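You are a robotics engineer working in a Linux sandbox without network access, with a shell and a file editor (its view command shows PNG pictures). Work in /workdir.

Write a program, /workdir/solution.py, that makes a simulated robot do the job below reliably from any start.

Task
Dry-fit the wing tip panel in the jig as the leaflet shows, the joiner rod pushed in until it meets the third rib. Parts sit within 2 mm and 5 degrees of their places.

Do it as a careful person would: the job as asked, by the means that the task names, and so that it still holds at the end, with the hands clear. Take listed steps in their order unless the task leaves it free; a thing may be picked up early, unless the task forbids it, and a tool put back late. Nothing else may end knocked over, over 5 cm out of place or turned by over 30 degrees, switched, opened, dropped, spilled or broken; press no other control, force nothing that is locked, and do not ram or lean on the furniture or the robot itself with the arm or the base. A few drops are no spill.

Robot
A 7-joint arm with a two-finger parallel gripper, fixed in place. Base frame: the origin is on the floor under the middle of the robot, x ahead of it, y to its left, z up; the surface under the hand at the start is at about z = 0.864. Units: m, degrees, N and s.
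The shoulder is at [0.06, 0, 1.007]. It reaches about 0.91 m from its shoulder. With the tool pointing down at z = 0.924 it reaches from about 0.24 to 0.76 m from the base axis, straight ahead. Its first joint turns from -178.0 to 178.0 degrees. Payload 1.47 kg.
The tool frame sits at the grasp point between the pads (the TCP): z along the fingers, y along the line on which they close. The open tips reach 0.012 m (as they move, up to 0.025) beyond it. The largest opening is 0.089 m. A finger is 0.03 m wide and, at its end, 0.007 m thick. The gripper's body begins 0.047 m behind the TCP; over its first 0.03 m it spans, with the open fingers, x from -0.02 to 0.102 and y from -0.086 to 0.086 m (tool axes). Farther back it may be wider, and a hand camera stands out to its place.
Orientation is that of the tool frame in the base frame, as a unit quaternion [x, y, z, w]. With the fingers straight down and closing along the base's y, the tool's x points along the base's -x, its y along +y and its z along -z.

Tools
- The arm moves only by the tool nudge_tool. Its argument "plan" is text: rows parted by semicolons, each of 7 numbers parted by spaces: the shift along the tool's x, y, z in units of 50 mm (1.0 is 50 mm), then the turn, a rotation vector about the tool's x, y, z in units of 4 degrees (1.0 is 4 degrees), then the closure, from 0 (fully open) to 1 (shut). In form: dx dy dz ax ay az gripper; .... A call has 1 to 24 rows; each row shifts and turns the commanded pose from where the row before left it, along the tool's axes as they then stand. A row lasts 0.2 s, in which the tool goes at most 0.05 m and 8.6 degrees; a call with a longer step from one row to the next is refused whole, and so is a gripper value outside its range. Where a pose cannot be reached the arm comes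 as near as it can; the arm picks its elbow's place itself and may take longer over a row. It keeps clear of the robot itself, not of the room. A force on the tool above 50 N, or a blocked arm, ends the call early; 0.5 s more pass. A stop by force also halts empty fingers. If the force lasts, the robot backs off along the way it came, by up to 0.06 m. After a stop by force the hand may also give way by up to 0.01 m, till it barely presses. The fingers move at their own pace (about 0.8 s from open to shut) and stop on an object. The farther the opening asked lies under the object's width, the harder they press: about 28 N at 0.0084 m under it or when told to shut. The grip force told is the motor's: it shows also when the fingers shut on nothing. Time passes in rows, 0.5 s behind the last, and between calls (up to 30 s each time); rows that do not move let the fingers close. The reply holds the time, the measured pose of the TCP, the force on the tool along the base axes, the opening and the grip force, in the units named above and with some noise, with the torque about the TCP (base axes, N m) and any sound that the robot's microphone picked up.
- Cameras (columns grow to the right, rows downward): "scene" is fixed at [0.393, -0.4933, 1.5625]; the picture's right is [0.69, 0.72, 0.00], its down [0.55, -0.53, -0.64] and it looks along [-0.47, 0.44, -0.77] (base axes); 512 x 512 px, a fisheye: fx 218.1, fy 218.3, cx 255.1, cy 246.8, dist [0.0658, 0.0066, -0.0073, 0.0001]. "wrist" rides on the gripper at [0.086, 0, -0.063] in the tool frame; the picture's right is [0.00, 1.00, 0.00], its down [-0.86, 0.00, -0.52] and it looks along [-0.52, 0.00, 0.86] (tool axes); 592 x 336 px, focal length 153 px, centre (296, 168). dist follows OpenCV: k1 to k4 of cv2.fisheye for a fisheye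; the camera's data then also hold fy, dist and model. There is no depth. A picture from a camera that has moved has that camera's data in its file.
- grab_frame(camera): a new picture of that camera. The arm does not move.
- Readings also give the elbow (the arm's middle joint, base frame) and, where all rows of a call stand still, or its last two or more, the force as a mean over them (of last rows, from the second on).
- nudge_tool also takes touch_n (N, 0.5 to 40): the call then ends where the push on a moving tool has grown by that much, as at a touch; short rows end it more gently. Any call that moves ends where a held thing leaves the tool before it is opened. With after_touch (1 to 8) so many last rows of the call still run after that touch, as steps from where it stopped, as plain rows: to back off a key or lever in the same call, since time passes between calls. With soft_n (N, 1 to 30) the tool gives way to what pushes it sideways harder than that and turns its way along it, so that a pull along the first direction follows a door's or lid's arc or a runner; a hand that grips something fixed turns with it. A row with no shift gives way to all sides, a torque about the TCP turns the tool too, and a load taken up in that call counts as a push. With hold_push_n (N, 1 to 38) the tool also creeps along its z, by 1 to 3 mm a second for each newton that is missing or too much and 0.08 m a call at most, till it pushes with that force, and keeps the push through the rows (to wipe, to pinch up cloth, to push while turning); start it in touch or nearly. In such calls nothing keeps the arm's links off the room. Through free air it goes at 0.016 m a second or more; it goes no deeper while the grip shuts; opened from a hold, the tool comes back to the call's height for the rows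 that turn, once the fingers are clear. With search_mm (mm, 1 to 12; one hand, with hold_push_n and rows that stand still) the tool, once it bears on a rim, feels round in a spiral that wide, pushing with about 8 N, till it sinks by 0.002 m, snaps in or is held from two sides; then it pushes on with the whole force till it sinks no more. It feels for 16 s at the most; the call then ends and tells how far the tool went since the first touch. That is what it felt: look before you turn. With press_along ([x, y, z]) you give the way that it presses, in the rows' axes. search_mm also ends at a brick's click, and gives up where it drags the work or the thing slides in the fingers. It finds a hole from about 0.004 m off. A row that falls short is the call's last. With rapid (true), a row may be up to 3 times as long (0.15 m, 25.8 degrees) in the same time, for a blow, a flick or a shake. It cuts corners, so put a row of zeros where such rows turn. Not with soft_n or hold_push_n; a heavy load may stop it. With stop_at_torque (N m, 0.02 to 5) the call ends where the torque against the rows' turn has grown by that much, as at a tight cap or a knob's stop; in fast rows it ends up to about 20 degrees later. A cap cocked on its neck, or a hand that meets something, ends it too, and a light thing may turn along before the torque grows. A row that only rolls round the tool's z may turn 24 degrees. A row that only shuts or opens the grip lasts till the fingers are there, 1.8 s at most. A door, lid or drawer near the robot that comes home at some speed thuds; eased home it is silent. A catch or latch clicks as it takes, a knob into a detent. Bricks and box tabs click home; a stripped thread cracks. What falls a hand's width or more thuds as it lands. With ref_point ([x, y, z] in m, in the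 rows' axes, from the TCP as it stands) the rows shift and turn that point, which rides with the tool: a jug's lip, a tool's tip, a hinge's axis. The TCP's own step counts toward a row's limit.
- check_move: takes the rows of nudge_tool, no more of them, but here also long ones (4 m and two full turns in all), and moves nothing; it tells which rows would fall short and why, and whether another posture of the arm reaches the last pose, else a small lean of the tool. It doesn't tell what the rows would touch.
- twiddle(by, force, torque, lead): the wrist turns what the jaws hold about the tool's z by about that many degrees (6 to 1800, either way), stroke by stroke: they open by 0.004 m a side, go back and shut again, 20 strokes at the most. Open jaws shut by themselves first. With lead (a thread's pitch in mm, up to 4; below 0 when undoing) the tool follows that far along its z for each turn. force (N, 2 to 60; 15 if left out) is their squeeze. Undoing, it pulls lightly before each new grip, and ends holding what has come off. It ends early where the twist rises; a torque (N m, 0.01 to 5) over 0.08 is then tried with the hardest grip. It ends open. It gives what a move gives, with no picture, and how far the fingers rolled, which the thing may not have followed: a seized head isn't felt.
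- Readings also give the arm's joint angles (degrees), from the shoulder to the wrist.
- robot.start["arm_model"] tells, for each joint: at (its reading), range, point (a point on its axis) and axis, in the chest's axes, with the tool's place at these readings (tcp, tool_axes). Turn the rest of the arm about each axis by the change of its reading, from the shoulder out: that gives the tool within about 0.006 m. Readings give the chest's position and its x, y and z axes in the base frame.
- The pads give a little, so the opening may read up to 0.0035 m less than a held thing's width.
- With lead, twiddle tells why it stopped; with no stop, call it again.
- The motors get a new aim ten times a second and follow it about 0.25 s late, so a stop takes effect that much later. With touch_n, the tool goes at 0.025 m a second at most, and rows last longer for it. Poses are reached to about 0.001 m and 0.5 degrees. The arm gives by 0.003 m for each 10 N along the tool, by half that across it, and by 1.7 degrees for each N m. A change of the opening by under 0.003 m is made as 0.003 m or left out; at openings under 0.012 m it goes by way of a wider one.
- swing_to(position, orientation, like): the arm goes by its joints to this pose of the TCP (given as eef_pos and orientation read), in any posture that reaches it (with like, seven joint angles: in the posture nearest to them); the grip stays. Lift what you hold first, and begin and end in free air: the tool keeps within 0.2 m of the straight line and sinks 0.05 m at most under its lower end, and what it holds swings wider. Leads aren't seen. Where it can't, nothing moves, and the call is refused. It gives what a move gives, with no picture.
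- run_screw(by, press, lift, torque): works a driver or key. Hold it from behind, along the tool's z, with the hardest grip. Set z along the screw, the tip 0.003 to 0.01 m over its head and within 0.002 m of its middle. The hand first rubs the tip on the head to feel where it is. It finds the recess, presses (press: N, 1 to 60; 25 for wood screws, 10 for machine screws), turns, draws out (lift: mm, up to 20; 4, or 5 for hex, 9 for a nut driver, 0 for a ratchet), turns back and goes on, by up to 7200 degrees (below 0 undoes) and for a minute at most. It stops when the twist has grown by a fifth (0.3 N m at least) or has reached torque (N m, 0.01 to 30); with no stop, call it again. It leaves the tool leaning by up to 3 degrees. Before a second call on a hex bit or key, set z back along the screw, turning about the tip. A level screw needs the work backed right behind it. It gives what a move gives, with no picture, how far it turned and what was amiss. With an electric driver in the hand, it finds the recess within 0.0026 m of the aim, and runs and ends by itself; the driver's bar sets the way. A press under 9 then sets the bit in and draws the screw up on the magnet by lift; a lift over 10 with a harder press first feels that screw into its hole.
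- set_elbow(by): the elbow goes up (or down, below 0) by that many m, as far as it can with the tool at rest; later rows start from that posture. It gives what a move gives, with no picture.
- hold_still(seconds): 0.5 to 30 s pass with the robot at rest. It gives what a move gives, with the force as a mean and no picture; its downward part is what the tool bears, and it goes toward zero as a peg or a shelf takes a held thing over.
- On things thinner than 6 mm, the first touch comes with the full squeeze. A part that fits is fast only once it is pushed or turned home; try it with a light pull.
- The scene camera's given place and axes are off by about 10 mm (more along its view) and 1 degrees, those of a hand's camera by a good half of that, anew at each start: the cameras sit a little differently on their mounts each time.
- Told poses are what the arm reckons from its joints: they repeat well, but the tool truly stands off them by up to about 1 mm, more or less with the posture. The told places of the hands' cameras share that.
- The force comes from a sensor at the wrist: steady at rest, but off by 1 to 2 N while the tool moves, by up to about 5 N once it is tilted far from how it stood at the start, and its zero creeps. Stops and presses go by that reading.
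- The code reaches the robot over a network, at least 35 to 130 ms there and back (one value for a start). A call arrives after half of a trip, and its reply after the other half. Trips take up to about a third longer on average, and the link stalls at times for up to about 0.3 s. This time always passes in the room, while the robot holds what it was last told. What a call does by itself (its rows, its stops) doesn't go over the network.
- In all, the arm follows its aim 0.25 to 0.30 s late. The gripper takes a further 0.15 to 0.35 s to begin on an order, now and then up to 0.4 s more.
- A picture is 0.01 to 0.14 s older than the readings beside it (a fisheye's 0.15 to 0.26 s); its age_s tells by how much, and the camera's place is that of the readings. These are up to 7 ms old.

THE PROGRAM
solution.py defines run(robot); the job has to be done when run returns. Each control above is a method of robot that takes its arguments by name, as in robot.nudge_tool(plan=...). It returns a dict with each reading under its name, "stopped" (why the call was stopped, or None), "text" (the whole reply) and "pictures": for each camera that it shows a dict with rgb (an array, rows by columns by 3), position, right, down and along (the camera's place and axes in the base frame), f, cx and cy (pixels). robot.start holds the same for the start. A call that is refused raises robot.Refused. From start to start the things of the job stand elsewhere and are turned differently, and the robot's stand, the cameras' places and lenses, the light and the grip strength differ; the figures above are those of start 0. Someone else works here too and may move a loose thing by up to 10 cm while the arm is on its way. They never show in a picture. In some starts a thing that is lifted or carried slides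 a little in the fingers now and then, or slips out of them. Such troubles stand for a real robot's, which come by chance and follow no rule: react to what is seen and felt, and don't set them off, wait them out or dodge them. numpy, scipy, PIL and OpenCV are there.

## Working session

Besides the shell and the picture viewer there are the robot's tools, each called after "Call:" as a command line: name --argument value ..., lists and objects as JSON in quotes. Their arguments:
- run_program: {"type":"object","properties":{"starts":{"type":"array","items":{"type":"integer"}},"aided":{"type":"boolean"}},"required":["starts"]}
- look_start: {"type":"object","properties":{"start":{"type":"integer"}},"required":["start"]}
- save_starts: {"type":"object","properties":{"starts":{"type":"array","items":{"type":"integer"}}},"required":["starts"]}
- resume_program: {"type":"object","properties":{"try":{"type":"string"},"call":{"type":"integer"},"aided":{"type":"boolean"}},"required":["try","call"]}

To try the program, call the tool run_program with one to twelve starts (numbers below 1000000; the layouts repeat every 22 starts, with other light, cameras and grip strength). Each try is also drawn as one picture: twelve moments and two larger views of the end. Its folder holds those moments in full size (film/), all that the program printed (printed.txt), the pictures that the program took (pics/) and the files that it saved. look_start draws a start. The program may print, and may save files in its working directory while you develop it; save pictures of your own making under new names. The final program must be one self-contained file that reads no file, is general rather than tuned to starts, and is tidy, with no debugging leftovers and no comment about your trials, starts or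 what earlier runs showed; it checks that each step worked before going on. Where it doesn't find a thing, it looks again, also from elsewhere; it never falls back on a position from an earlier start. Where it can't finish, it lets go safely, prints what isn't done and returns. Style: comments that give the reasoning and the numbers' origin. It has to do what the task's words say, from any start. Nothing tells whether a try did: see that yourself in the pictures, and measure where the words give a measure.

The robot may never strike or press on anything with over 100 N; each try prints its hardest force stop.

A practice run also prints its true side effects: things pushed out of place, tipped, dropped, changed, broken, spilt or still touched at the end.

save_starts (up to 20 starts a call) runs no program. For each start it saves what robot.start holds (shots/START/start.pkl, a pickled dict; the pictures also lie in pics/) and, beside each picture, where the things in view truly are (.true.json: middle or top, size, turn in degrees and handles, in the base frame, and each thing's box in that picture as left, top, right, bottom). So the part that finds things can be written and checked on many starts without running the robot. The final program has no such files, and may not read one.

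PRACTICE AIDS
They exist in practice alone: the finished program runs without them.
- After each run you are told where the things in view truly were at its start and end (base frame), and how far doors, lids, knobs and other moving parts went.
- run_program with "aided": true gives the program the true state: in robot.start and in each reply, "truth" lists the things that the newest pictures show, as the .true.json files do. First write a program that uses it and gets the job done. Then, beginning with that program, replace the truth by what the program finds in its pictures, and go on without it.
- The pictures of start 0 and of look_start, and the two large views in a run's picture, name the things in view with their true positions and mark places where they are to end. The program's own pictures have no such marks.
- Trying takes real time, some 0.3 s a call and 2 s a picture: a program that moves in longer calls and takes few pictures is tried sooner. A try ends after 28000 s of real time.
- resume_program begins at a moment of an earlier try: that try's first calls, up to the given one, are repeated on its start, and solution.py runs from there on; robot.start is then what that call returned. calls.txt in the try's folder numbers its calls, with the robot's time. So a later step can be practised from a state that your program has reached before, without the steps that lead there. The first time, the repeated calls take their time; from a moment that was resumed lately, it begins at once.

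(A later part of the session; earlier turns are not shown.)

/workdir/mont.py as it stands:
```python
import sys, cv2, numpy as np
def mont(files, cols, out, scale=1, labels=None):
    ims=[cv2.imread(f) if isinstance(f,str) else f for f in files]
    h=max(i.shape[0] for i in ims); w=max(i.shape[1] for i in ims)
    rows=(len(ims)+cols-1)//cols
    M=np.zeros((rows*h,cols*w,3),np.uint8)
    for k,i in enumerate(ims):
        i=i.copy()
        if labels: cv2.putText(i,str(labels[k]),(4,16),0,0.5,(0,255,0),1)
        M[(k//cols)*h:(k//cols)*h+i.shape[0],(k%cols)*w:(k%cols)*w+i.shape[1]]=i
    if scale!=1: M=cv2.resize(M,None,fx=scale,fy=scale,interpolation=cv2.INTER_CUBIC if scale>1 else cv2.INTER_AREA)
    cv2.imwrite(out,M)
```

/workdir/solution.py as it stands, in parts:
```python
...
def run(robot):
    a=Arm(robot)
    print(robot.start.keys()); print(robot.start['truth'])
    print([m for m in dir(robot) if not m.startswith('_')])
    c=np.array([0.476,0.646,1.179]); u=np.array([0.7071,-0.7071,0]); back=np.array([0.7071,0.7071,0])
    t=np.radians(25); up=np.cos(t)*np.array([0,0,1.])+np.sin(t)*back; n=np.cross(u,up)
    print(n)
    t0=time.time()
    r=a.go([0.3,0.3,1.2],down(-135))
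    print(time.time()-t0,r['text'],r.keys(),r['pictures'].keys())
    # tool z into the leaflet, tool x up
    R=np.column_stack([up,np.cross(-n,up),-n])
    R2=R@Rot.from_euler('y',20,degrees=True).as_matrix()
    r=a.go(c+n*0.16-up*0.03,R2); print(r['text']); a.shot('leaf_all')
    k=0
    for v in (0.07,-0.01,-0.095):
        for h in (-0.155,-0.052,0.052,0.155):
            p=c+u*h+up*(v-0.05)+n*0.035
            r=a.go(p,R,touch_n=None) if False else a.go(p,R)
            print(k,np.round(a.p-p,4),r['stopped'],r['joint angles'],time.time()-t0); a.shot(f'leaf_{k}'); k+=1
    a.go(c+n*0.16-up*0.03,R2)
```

Call:
run_program --starts '[3]' --aided true

```text
start 3: the program ran to its end; ended at 18 s after 29 calls; force stops 0; side effects: none; picture: runs/004_start3/film.png
truly, at the start (base frame, m): slotted main spar middle [0.116, 0.417, 0.884], turned -47.0 degrees; notched trailing edge middle [0.14, 0.44, 0.886], turned -47.0 degrees; bored root rib middle [0.479, 0.205, 0.886], turned -27.0 degrees; bored root rib middle [0.404, 0.243, 0.886], turned -27.0 degrees; outer rib middle [0.379, 0.256, 0.886], turned -27.0 degrees; outer rib middle [0.429, 0.231, 0.886], turned -27.0 degrees; outer rib middle [0.454, 0.218, 0.886], turned -27.0 degrees; outer rib middle [0.504, 0.193, 0.886], turned -27.0 degrees; slotted tip block middle [0.039, 0.669, 0.877], turned -143.0 degrees; leading edge dowel middle [0.081, 0.384, 0.883], turned -47.0 degrees; square top spar middle [0.098, 0.4, 0.883], turned -47.0 degrees; carbon joiner rod middle [-0.094, 0.614, 0.884], turned -58.0 degrees; rib holder middle [0.44, 0.222, 0.872], turned -27.0 degrees; wing panel leaflet middle [0.476, 0.646, 1.179], turned -45.0 degrees; waxed paper carton middle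 [0.544, 0.502, 0.889], turned -51.0 degrees; stick rest middle [0.114, 0.416, 0.873], turned -47.0 degrees
truly, at the end (base frame, m): slotted main spar middle [0.116, 0.417, 0.884], turned -47.0 degrees; notched trailing edge middle [0.14, 0.44, 0.886], turned -47.0 degrees; bored root rib middle [0.479, 0.205, 0.886], turned -27.0 degrees; bored root rib middle [0.404, 0.243, 0.886], turned -27.0 degrees; outer rib middle [0.379, 0.256, 0.886], turned -27.0 degrees; outer rib middle [0.429, 0.231, 0.886], turned -27.0 degrees; outer rib middle [0.454, 0.218, 0.886], turned -27.0 degrees; outer rib middle [0.504, 0.193, 0.886], turned -27.0 degrees; slotted tip block middle [0.039, 0.669, 0.877], turned -143.0 degrees; leading edge dowel middle [0.081, 0.384, 0.883], turned -47.0 degrees; square top spar middle [0.098, 0.4, 0.883], turned -47.0 degrees; carbon joiner rod middle [-0.094, 0.614, 0.884], turned -58.0 degrees; wing panel leaflet middle [0.476, 0.646, 1.179], turned -45.0 degrees; rib holder middle [0.44, 0.222, 0.872], turned -27.0 degrees; stick rest middle [0.114, 0.416, 0.873], turned -47.0 degrees; waxed paper carton middle [0.544, 0.502, 0.889], turned -51.0 degrees
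2261016]
0.9228792190551758 t: 2.0
eef_pos: [0.3006, 0.2991, 1.1999]
orientation: [-0.382, 0.924, -0.002, 0.0]
contact_force: [0.0, 0.0, -0.1]
torque: [-0.01, 0.0, 0.0]
grip_width: 0.0888
grasp_force: 0.0
joint angles: [45.9, -12.7, 4.4, 91.5, 0.7, 101.3, -174.5]
elbow: [0.048, -0.0069, 1.304]
joints allow a turn about the tool's z of: [360.0, 0.0]
chest position: [0.0, -0.0001, 1.0073]
chest axes: [[1.0, 0.0, 0.0], [0.0, 1.0, 0.0], [0.0, 0.0, 1.0]] dict_keys(['stopped', 'text', 't', 'eef_pos', 'orientation', 'contact_force', 'torque', 'grip_width', 'grasp_force', 'joint angles', 'elbow', "joints allow a turn about the tool's z of", 'chest position', 'chest axes', 'truth', 'pictures']) dict_keys([])
t: 5.1
eef_pos: [0.3186, 0.3612, 1.2034]
orientation: [-0.632, 0.72, -0.263, 0.11]
contact_force: [0.4, 0.0, -0.1]
torque: [0.0, 0.04, -0.01]
grip_width: 0.0888
grasp_force: 0.0
joint angles: [175.5, -33.7, -67.4, 84.1, -64.2, 124.5, -175.5]
elbow: [0.2091, 0.0371, 1.2619]
out of reach, approached as far as the arm can: row 1 (row 1: joint 1, 7 at its end (1 is at the shoulder); short by 0.008 m and 6.0 degrees)
joints allow a turn about the tool's z of: [360.0, 0.0]
chest position: [0.0, -0.0001, 1.0073]
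chest axes: [[1.0, 0.0, 0.0], [0.0, 1.0, 0.0], [0.0, 0.0, 1.0]]
0 [-0.0323 -0.3776 -0.0092] None [175.2, -33.8, -67.0, 84.5, -64.2, 124.3, -175.6] 4.073929786682129
1 [-0.1051 -0.3048 -0.0093] None [175.2, -33.9, -67.0, 84.5, -64.2, 124.3, -175.6] 4.995130777359009
2 [-0.1779 -0.2308 -0.0103] None [175.1, -34.9, -65.8, 85.6, -65.6, 124.5, -175.2] 5.950652599334717
3 [-0.2507 -0.1579 -0.0102] None [174.7, -35.1, -65.4, 85.9, -65.7, 124.3, -175.5] 6.942934036254883
4 [-0.0076 -0.3532  0.0612] None [174.7, -35.0, -65.5, 86.3, -65.9, 124.3, -175.4] 7.85992169380188
5 [-0.0802 -0.2796  0.0605] None [175.2, -36.0, -64.9, 86.5, -66.8, 124.8, -175.4] 8.755510568618774
6 [-0.1537 -0.2062  0.0597] None [175.0, -36.0, -64.8, 86.9, -67.0, 124.7, -175.5] 9.965903520584106
7 [-0.2269 -0.1331  0.0586] None [174.6, -36.3, -64.3, 87.6, -67.1, 124.4, -175.6] 10.753705978393555
8 [ 0.0174 -0.3264  0.1349] None [175.5, -37.1, -64.1, 87.7, -68.2, 125.3, -175.2] 11.538218259811401
9 [-0.0549 -0.2528  0.1341] None [175.3, -37.3, -63.9, 88.0, -68.4, 125.1, -175.5] 12.445888996124268
10 [-0.1286 -0.1795  0.1319] None [174.9, -37.5, -63.6, 89.0, -68.7, 124.8, -175.6] 13.29910397529602
11 [-0.2007 -0.107   0.1301] None [175.4, -39.1, -62.6, 89.9, -70.3, 125.8, -175.3] 14.46094799041748
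```

```bash
cd /workdir; ls runs/004_start3 runs/004_start3/pics | head -40; head -c 1500 runs/004_start3/printed.txt | head -3;  grep -n "^\[" runs/004_start3/printed.txt | head -3 | cut -c1-400; sed -i 's/r=a.go(\[0.3,0.3,1.2\],down(-135))/a.go([0.3,0.3,1.2],down(110)); r=a.go([0.3,0.4,1.25],down(45))/; s/print(robot.start.keys()); print(robot.start\[.truth.\])/pass/' solution.py
```

```text
runs/004_start3:
calls.txt
film
film.png
leaf_0.pkl
leaf_1.pkl
leaf_10.pkl
leaf_11.pkl
leaf_2.pkl
leaf_3.pkl
leaf_4.pkl
leaf_5.pkl
leaf_6.pkl
leaf_7.pkl
leaf_8.pkl
leaf_9.pkl
leaf_all.pkl
pics
printed.txt
solution.py

runs/004_start3/pics:
000_scene.json
000_scene.png
000_wrist.json
000_wrist.png
005_wrist.json
005_wrist.png
007_wrist.json
007_wrist.png
009_wrist.json
009_wrist.png
011_wrist.json
011_wrist.png
013_wrist.json
013_wrist.png
015_wrist.json
015_wrist.png
018_wrist.json
018_wrist.png
dict_keys(['stopped', 'text', 't', 'eef_pos', 'orientation', 'contact_force', 'torque', 'grip_width', 'grasp_force', 'joint angles', 'elbow', 'chest position', 'chest axes', 'truth', 'pictures', 'arm_model'])
[{'name': 'slotted main spar', 'centre': [0.116, 0.417, 0.884], 'size': [0.295, 0.003, 0.018], 'yaw': -47.0, 'tilt': 0, 'foot_top_z': [0.875, 0.893]}, {'name': 'notched trailing edge', 'centre': [0.14, 0.44, 0.886], 'size': [0.295, 0.026, 0.008], 'yaw': -47.0, 'tilt': 0, 'foot_top_z': [0.882, 0.89]}, {'name': 'bored root rib', 'centre': [0.479, 0.205, 0.886], 'size': [0.003, 0.15, 0.027], 'yaw': -27.0, 'tilt': 0, 'foot_top_z': [0.872, 0.899]}, {'name': 'bored root rib', 'centre': [0.404, 0.243, 0.886], 'size': [0.003, 0.15, 0.027], 'yaw': -27.0, 'tilt': 0, 'foot_top_z': [0.872, 0.899]}, {'name': 'outer rib', 'centre': [0.379, 0.256, 0.886], 'size': [0.003, 0.15, 0.027], 'yaw': -27.0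, 'tilt': 0, 'foot_top_z': [0.872, 0.899]}, {'name': 'outer rib', 'centre': [0.429, 0.231, 0.886], 'size': [0.003, 0.15, 0.027], 'yaw': -27.0, 'tilt': 0, 'foot_top_z': [0.872, 0.899]}, {'name': 'outer rib', 'centre': [0.454, 0.218, 0.886], 'size': [0.003, 0.15, 0.027], 'yaw': -27.0, 'tilt': 0, 'foot_top_z': [0.872, 0.899]}, {'name': 'outer rib', 'centre': [0.504, 0.193, 0.886], 'size': [0.003, 0.15, 0.027], 'yaw': -27.0, 'tilt': 0, 'foot_top_z': [0.872, 0.899]}, {'name': 'slotted tip block', 'centre': [0.039, 0.669, 0.877], 'size': [0.02, 0.143, 0.027], 'yaw': -143.0, 'tilt': 0, 'foot_top_z': 2:[{'name': 'slotted main spar', 'centre': [0.116, 0.417, 0.884], 'size': [0.295, 0.003, 0.018], 'yaw': -47.0, 'tilt': 0, 'foot_top_z': [0.875, 0.893]}, {'name': 'notched trailing edge', 'centre': [0.14, 0.44, 0.886], 'size': [0.295, 0.026, 0.008], 'yaw': -47.0, 'tilt': 0, 'foot_top_z': [0.882, 0.89]}, {'name': 'bored root rib', 'centre': [0.479, 0.205, 0.886], 'size': [0.003, 0.15, 0.027], 'yaw':
3:['Refused', 'start']
4:[-0.64085024 -0.64085024  0.42261016]
```

Call:
run_program --starts '[3]' --aided true

```text
start 3: the program ran to its end; ended at 39 s after 29 calls; force stops 0; side effects: none; picture: runs/005_start3/film.png
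truly, at the start (base frame, m): slotted main spar middle [0.116, 0.417, 0.884], turned -47.0 degrees; notched trailing edge middle [0.14, 0.44, 0.886], turned -47.0 degrees; bored root rib middle [0.479, 0.205, 0.886], turned -27.0 degrees; bored root rib middle [0.404, 0.243, 0.886], turned -27.0 degrees; outer rib middle [0.379, 0.256, 0.886], turned -27.0 degrees; outer rib middle [0.429, 0.231, 0.886], turned -27.0 degrees; outer rib middle [0.454, 0.218, 0.886], turned -27.0 degrees; outer rib middle [0.504, 0.193, 0.886], turned -27.0 degrees; slotted tip block middle [0.039, 0.669, 0.877], turned -143.0 degrees; leading edge dowel middle [0.081, 0.384, 0.883], turned -47.0 degrees; square top spar middle [0.098, 0.4, 0.883], turned -47.0 degrees; carbon joiner rod middle [-0.094, 0.614, 0.884], turned -58.0 degrees; rib holder middle [0.44, 0.222, 0.872], turned -27.0 degrees; wing panel leaflet middle [0.476, 0.646, 1.179], turned -45.0 degrees; waxed paper carton middle [0.544, 0.502, 0.889], turned -51.0 degrees; stick rest middle [0.114, 0.416, 0.873], turned -47.0 degrees
truly, at the end (base frame, m): slotted main spar middle [0.116, 0.417, 0.884], turned -47.0 degrees; notched trailing edge middle [0.14, 0.44, 0.886], turned -47.0 degrees; bored root rib middle [0.479, 0.205, 0.886], turned -27.0 degrees; bored root rib middle [0.404, 0.243, 0.886], turned -27.0 degrees; outer rib middle [0.379, 0.256, 0.886], turned -27.0 degrees; outer rib middle [0.429, 0.231, 0.886], turned -27.0 degrees; outer rib middle [0.454, 0.218, 0.886], turned -27.0 degrees; outer rib middle [0.504, 0.193, 0.886], turned -27.0 degrees; slotted tip block middle [0.039, 0.669, 0.877], turned -143.0 degrees; leading edge dowel middle [0.081, 0.384, 0.883], turned -47.0 degrees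; square top spar middle [0.098, 0.4, 0.883], turned -47.0 degrees; carbon joiner rod middle [-0.094, 0.614, 0.884], turned -58.0 degrees; wing panel leaflet middle [0.481, 0.651, 1.179], turned -45.0 degrees; waxed paper carton middle [0.544, 0.502, 0.889], turned -51.0 degrees; stick rest middle [0.114, 0.416, 0.873], turned -47.0 degrees
['Refused', 'start']
[-0.64085024 -0.64085024  0.42261016]
1.9479892253875732 t: 5.6
eef_pos: [0.3007, 0.4001, 1.2506]
orientation: [0.924, 0.384, -0.001, -0.002]
contact_force: [-0.3, -0.4, 0.5]
torque: [0.05, -0.05, -0.01]
grip_width: 0.0888
grasp_force: 0.1
joint angles: [45.5, 12.7, 18.1, 52.7, -4.0, 115.1, 16.4]
elbow: [0.1281, 0.0922, 1.2821]
joints allow a turn about the tool's z of: [160.0, -190.0]
chest position: [0.0, -0.0001, 1.0073]
chest axes: [[1.0, 0.0, 0.0], [0.0, 1.0, 0.0], [0.0, 0.0, 1.0]] dict_keys(['stopped', 'text', 't', 'eef_pos', 'orientation', 'contact_force', 'torque', 'grip_width', 'grasp_force', 'joint angles', 'elbow', "joints allow a turn about the tool's z of", 'chest position', 'chest axes', 'truth', 'pictures']) dict_keys([])
t: 9.4
eef_pos: [0.3652, 0.5348, 1.2193]
orientation: [0.68, 0.284, 0.624, -0.259]
contact_force: [1.4, -0.2, -0.9]
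torque: [0.09, -0.08, 0.16]
grip_width: 0.0888
grasp_force: 0.0
joint angles: [41.9, -7.4, 17.7, 112.4, -123.9, 17.0, 128.6]
elbow: [0.0581, 0.0201, 1.3039]
joints allow a turn about the tool's z of: [50.0, -310.0]
chest position: [0.0, -0.0001, 1.0073]
chest axes: [[1.0, 0.0, 0.0], [0.0, 1.0, 0.0], [0.0, 0.0, 1.0]]
0 [-0.0006 -0.0011 -0.    ] None [55.9, 35.1, 29.6, 60.4, -69.8, 42.2, 62.1] 5.391340255737305
1 [-0.0002  0.0018  0.0002] None [41.1, 24.9, 30.0, 76.3, -64.3, 29.7, 59.8] 7.10189414024353
2 [-0.001   0.0008 -0.0007] None [26.6, 18.9, 31.7, 86.3, -54.4, 18.2, 49.0] 8.548714637756348
3 [0.0001 0.0002 0.0003] None [9.8, 18.3, 39.2, 91.0, -39.0, 11.3, 29.2] 9.962233304977417
4 [ 0.0027 -0.0026 -0.0008] None [52.9, 27.2, 27.3, 80.8, -80.2, 35.0, 80.1] 12.02764105796814
5 [-0.002  -0.      0.0002] None [41.6, 18.2, 24.9, 92.7, -78.4, 21.9, 78.8] 13.196757316589355
6 [ 0.0001  0.0011 -0.0002] None [31.2, 13.7, 21.6, 99.4, -74.3, 9.0, 72.6] 14.759570598602295
7 [-0.0008 -0.0002 -0.0011] None [17.8, 12.8, 23.1, 104.3, -60.5, -2.3, 54.2] 16.44312620162964
8 [ 0.002  -0.0018  0.0006] None [55.8, 23.5, 22.6, 93.9, -92.3, 32.5, 98.3] 17.92167639732361
9 [-0.0019  0.0006 -0.0009] None [46.8, 15.5, 18.5, 103.6, -98.9, 20.0, 103.3] 19.17835760116577
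10 [0.0009 0.0004 0.    ] None [37.4, 11.9, 14.2, 106.0, -113.8, 7.3, 114.3] 20.275561571121216
11 [-0.0022  0.0005  0.0007] None [21.8, 12.7, 20.1, 101.8, -139.3, -1.9, 133.6] 21.545443773269653
```

```bash
cd /workdir; python3 -c "
from mont import *
import pickle
L=lambda n: cv2.cvtColor(pickle.load(open(f'runs/005_start3/{n}.pkl','rb'))['rgb'],cv2.COLOR_RGB2BGR)
mont([L('leaf_all')],1,'v/a.png',scale=3)
mont([L(f'leaf_{k}')[0:260,130:460] for k in range(4)],2,'v/b.png',scale=3)
mont([L(f'leaf_{k}')[0:260,130:460] for k in range(4,8)],2,'v/c.png',scale=3)
mont([L(f'leaf_{k}')[0:260,130:460] for k in range(8,12)],2,'v/d.png',scale=3)
"
```

```text
(no output)
```

View /workdir/v/a.png

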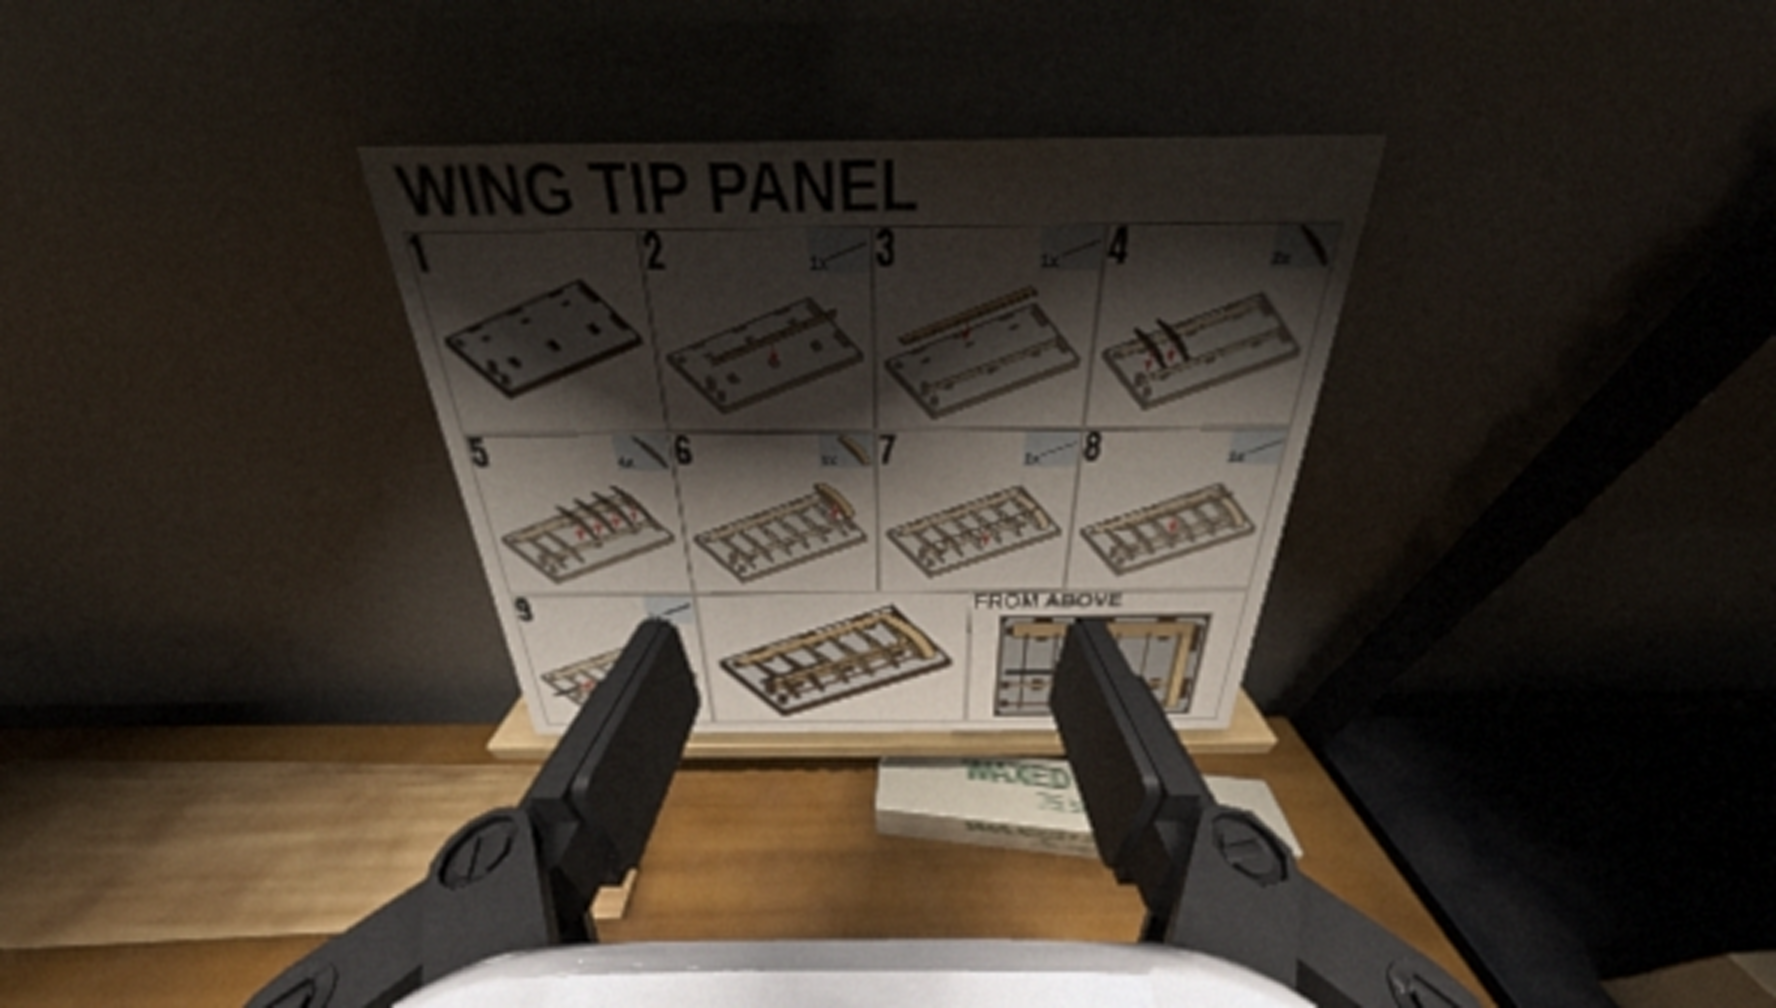

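View /workdir/v/b.png

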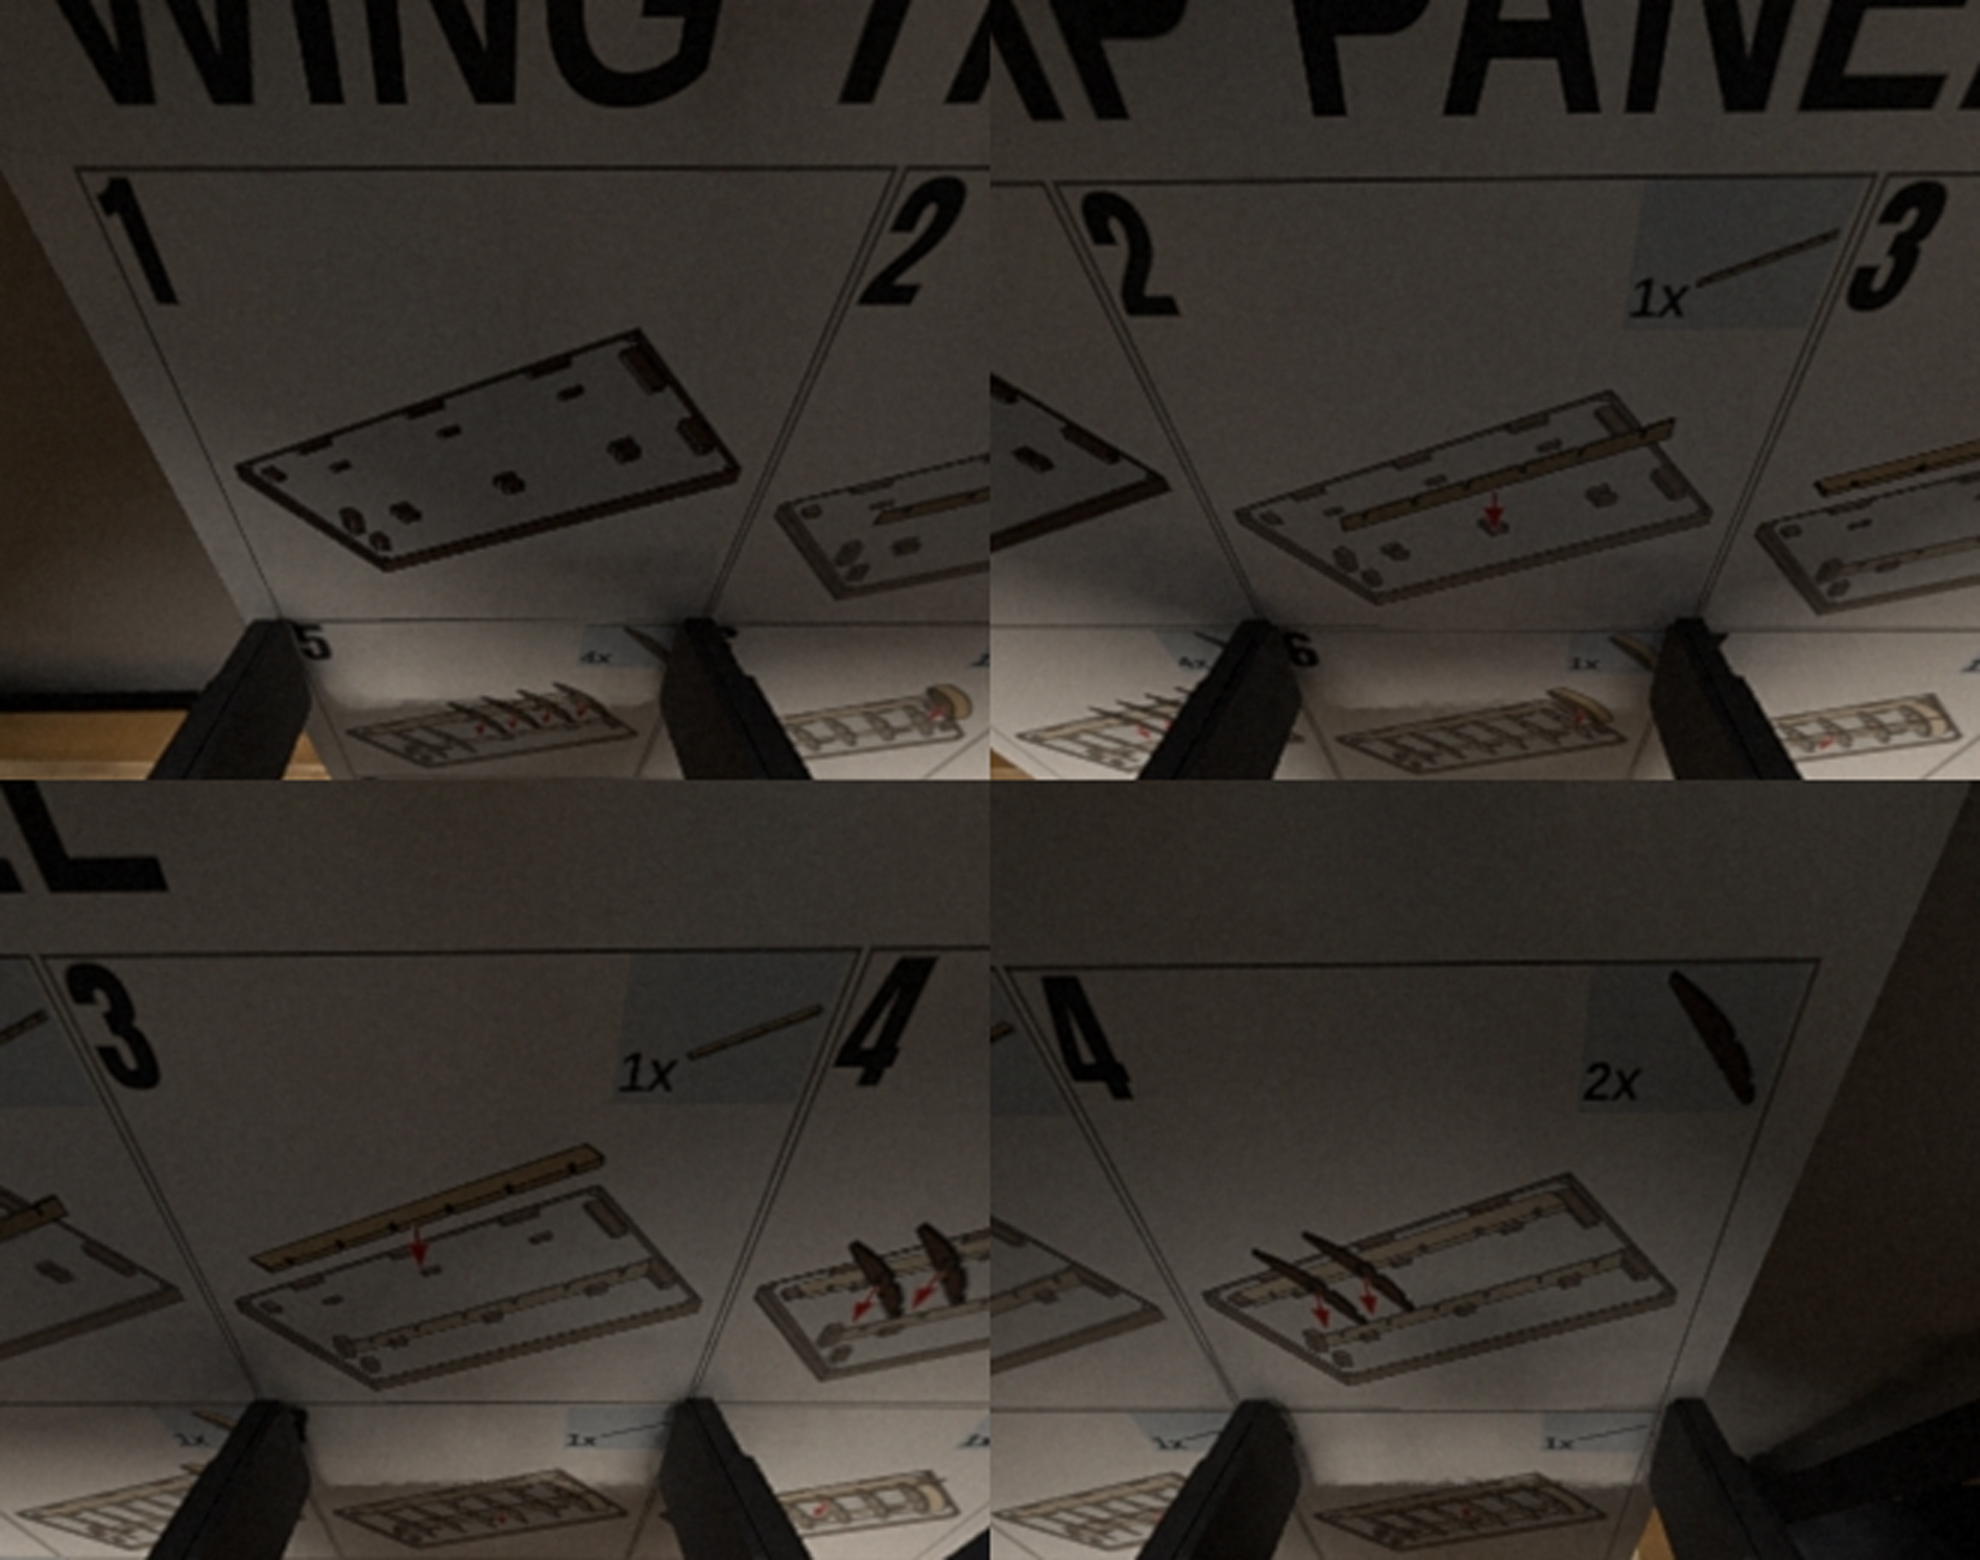

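```bash
cd /workdir; cat > rect.py <<'E'
import numpy as np, cv2, pickle
def proj(d,P):
    Q=P-d['position']; z=Q@d['along']; return np.stack([d['cx']+d['f']*(Q@d['right'])/z, d['cy']+d['f']*(Q@d['down'])/z],-1)
def ortho(d,c,u,v,w,h,res):
    xs=(np.arange(int(w/res))*res-w/2); ys=(np.arange(int(h/res))*res-h/2)
    P=c+xs[None,:,None]*u+ys[:,None,None]*v
    m=proj(d,P).astype(np.float32)
    return cv2.remap(cv2.cvtColor(d['rgb'],cv2.COLOR_RGB2BGR),m[...,0],m[...,1],cv2.INTER_CUBIC)
E
python3 -c "
from mont import *
from rect import *
c=np.array([0.476,0.646,1.179]); u=np.array([0.7071,-0.7071,0]); back=np.array([0.7071,0.7071,0])
t=np.radians(25); up=np.cos(t)*np.array([0,0,1.])+np.sin(t)*back
ims=[]
for k,(h,v,w) in {4:(-.152,-.02,.105),5:(-.05,-.02,.105),6:(.05,-.02,.105),7:(.152,-.02,.105)}.items():
    d=pickle.load(open(f'runs/005_start3/leaf_{k}.pkl','rb'))
    i=ortho(d,c+u*h+up*v,u,-up,w,.09,.00013).astype(float); i=np.clip(i*200/np.median(i),0,255).astype(np.uint8); ims.append(i)
mont(ims,2,'v/c.png')
ims=[]
for k,(h,v,w) in {8:(-.152,-.11,.13),9:(-.02,-.11,.13),10:(.04,-.11,.13),11:(.135,-.11,.13)}.items():
    d=pickle.load(open(f'runs/005_start3/leaf_{k}.pkl','rb'))
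    i=ortho(d,c+u*h+up*v,u,-up,w,.09,.00014).astype(float); i=np.clip(i*200/np.median(i),0,255).astype(np.uint8); ims.append(i)
mont(ims,2,'v/d.png')
"
```

```text
(no output)
```

View /workdir/v/c.png

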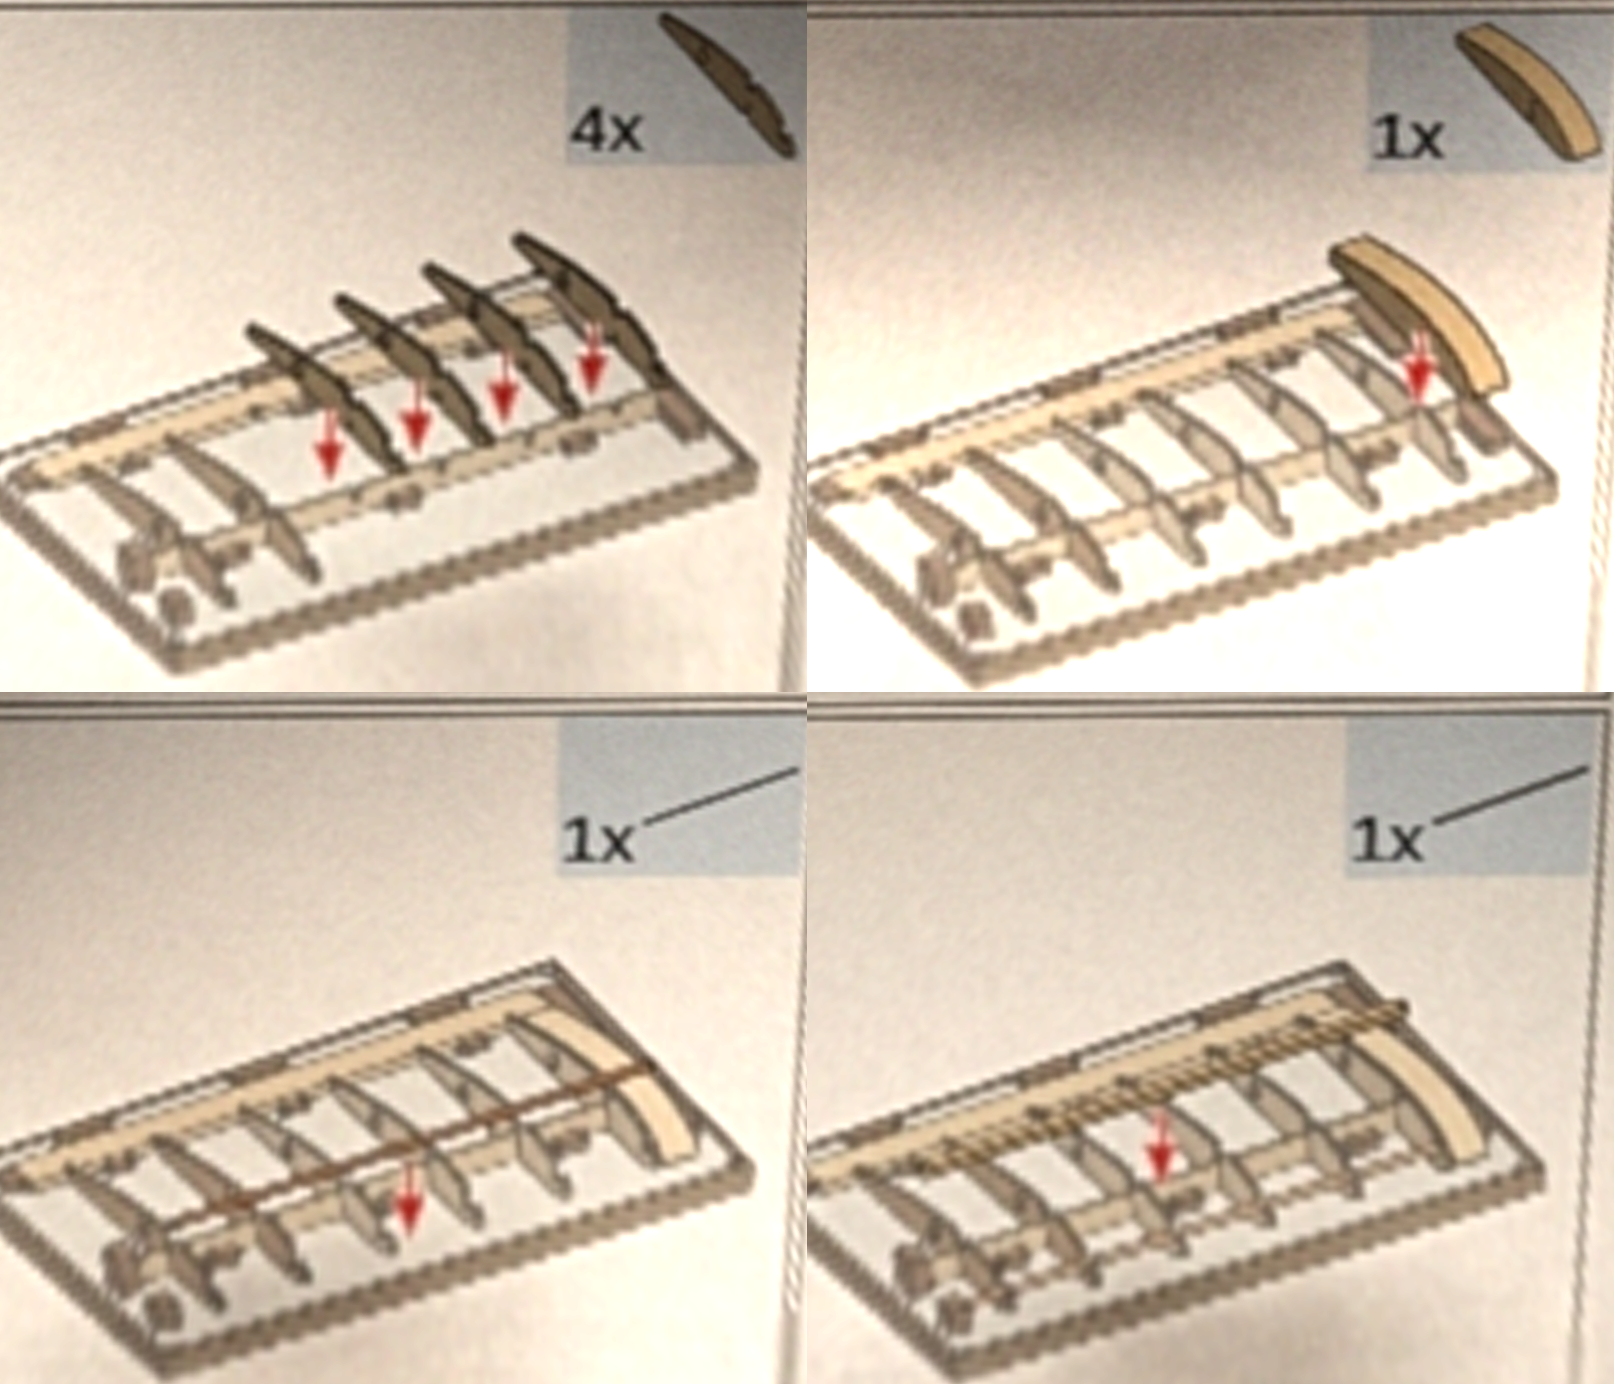

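View /workdir/v/d.png

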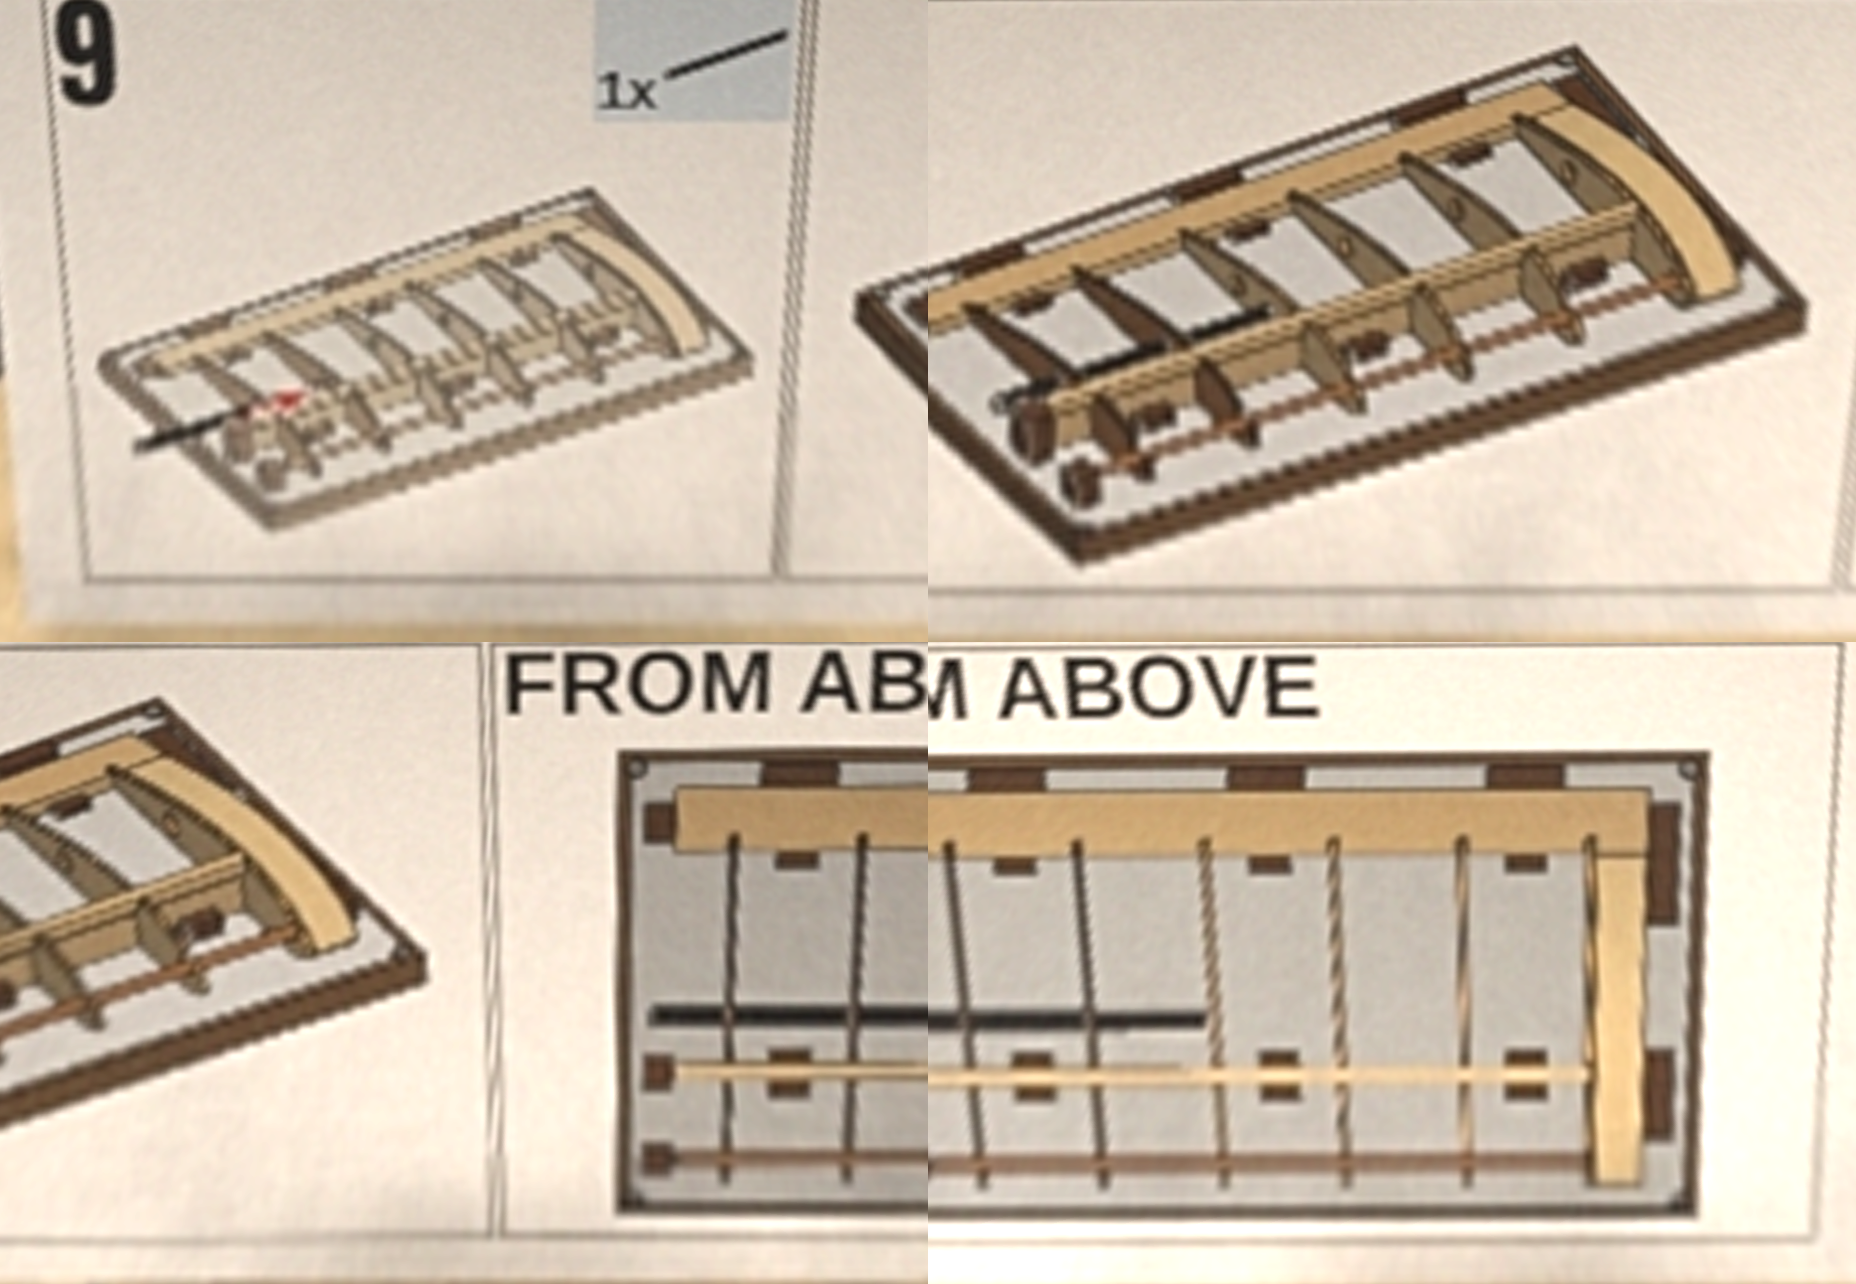

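```bash
cd /workdir; cat >> rect.py <<'E'
def proj_fish(d,P):
    Q=P-d['position']; x=Q@d['right']; y=Q@d['down']; z=Q@d['along']; r=np.hypot(x,y)+1e-12; t=np.arctan2(r,z); k=d['dist']
    td=t*(1+k[0]*t**2+k[1]*t**4+k[2]*t**6+k[3]*t**8)
    return np.stack([d['cx']+d['f']*td*x/r,d['cy']+d['fy']*td*y/r],-1)
_p=proj
def proj(d,P): return proj_fish(d,P) if d.get('model')=='fisheye' else _p(d,P)
E
python3 -c "
from mont import *
from rect import *
ims=[]
for s in (0,1,2,3,9,10,17,18):
    d=pickle.load(open(f'shots/{s}/start.pkl','rb'))['pictures']['scene']
    ims.append(ortho(d,np.array([.3,.45,.875]),np.array([1,0,0.]),np.array([0,-1.,0]),1.0,1.0,.002))
mont(ims,4,'v/a.png',labels=(0,1,2,3,9,10,17,18))
"
```

```text
(no output)
```

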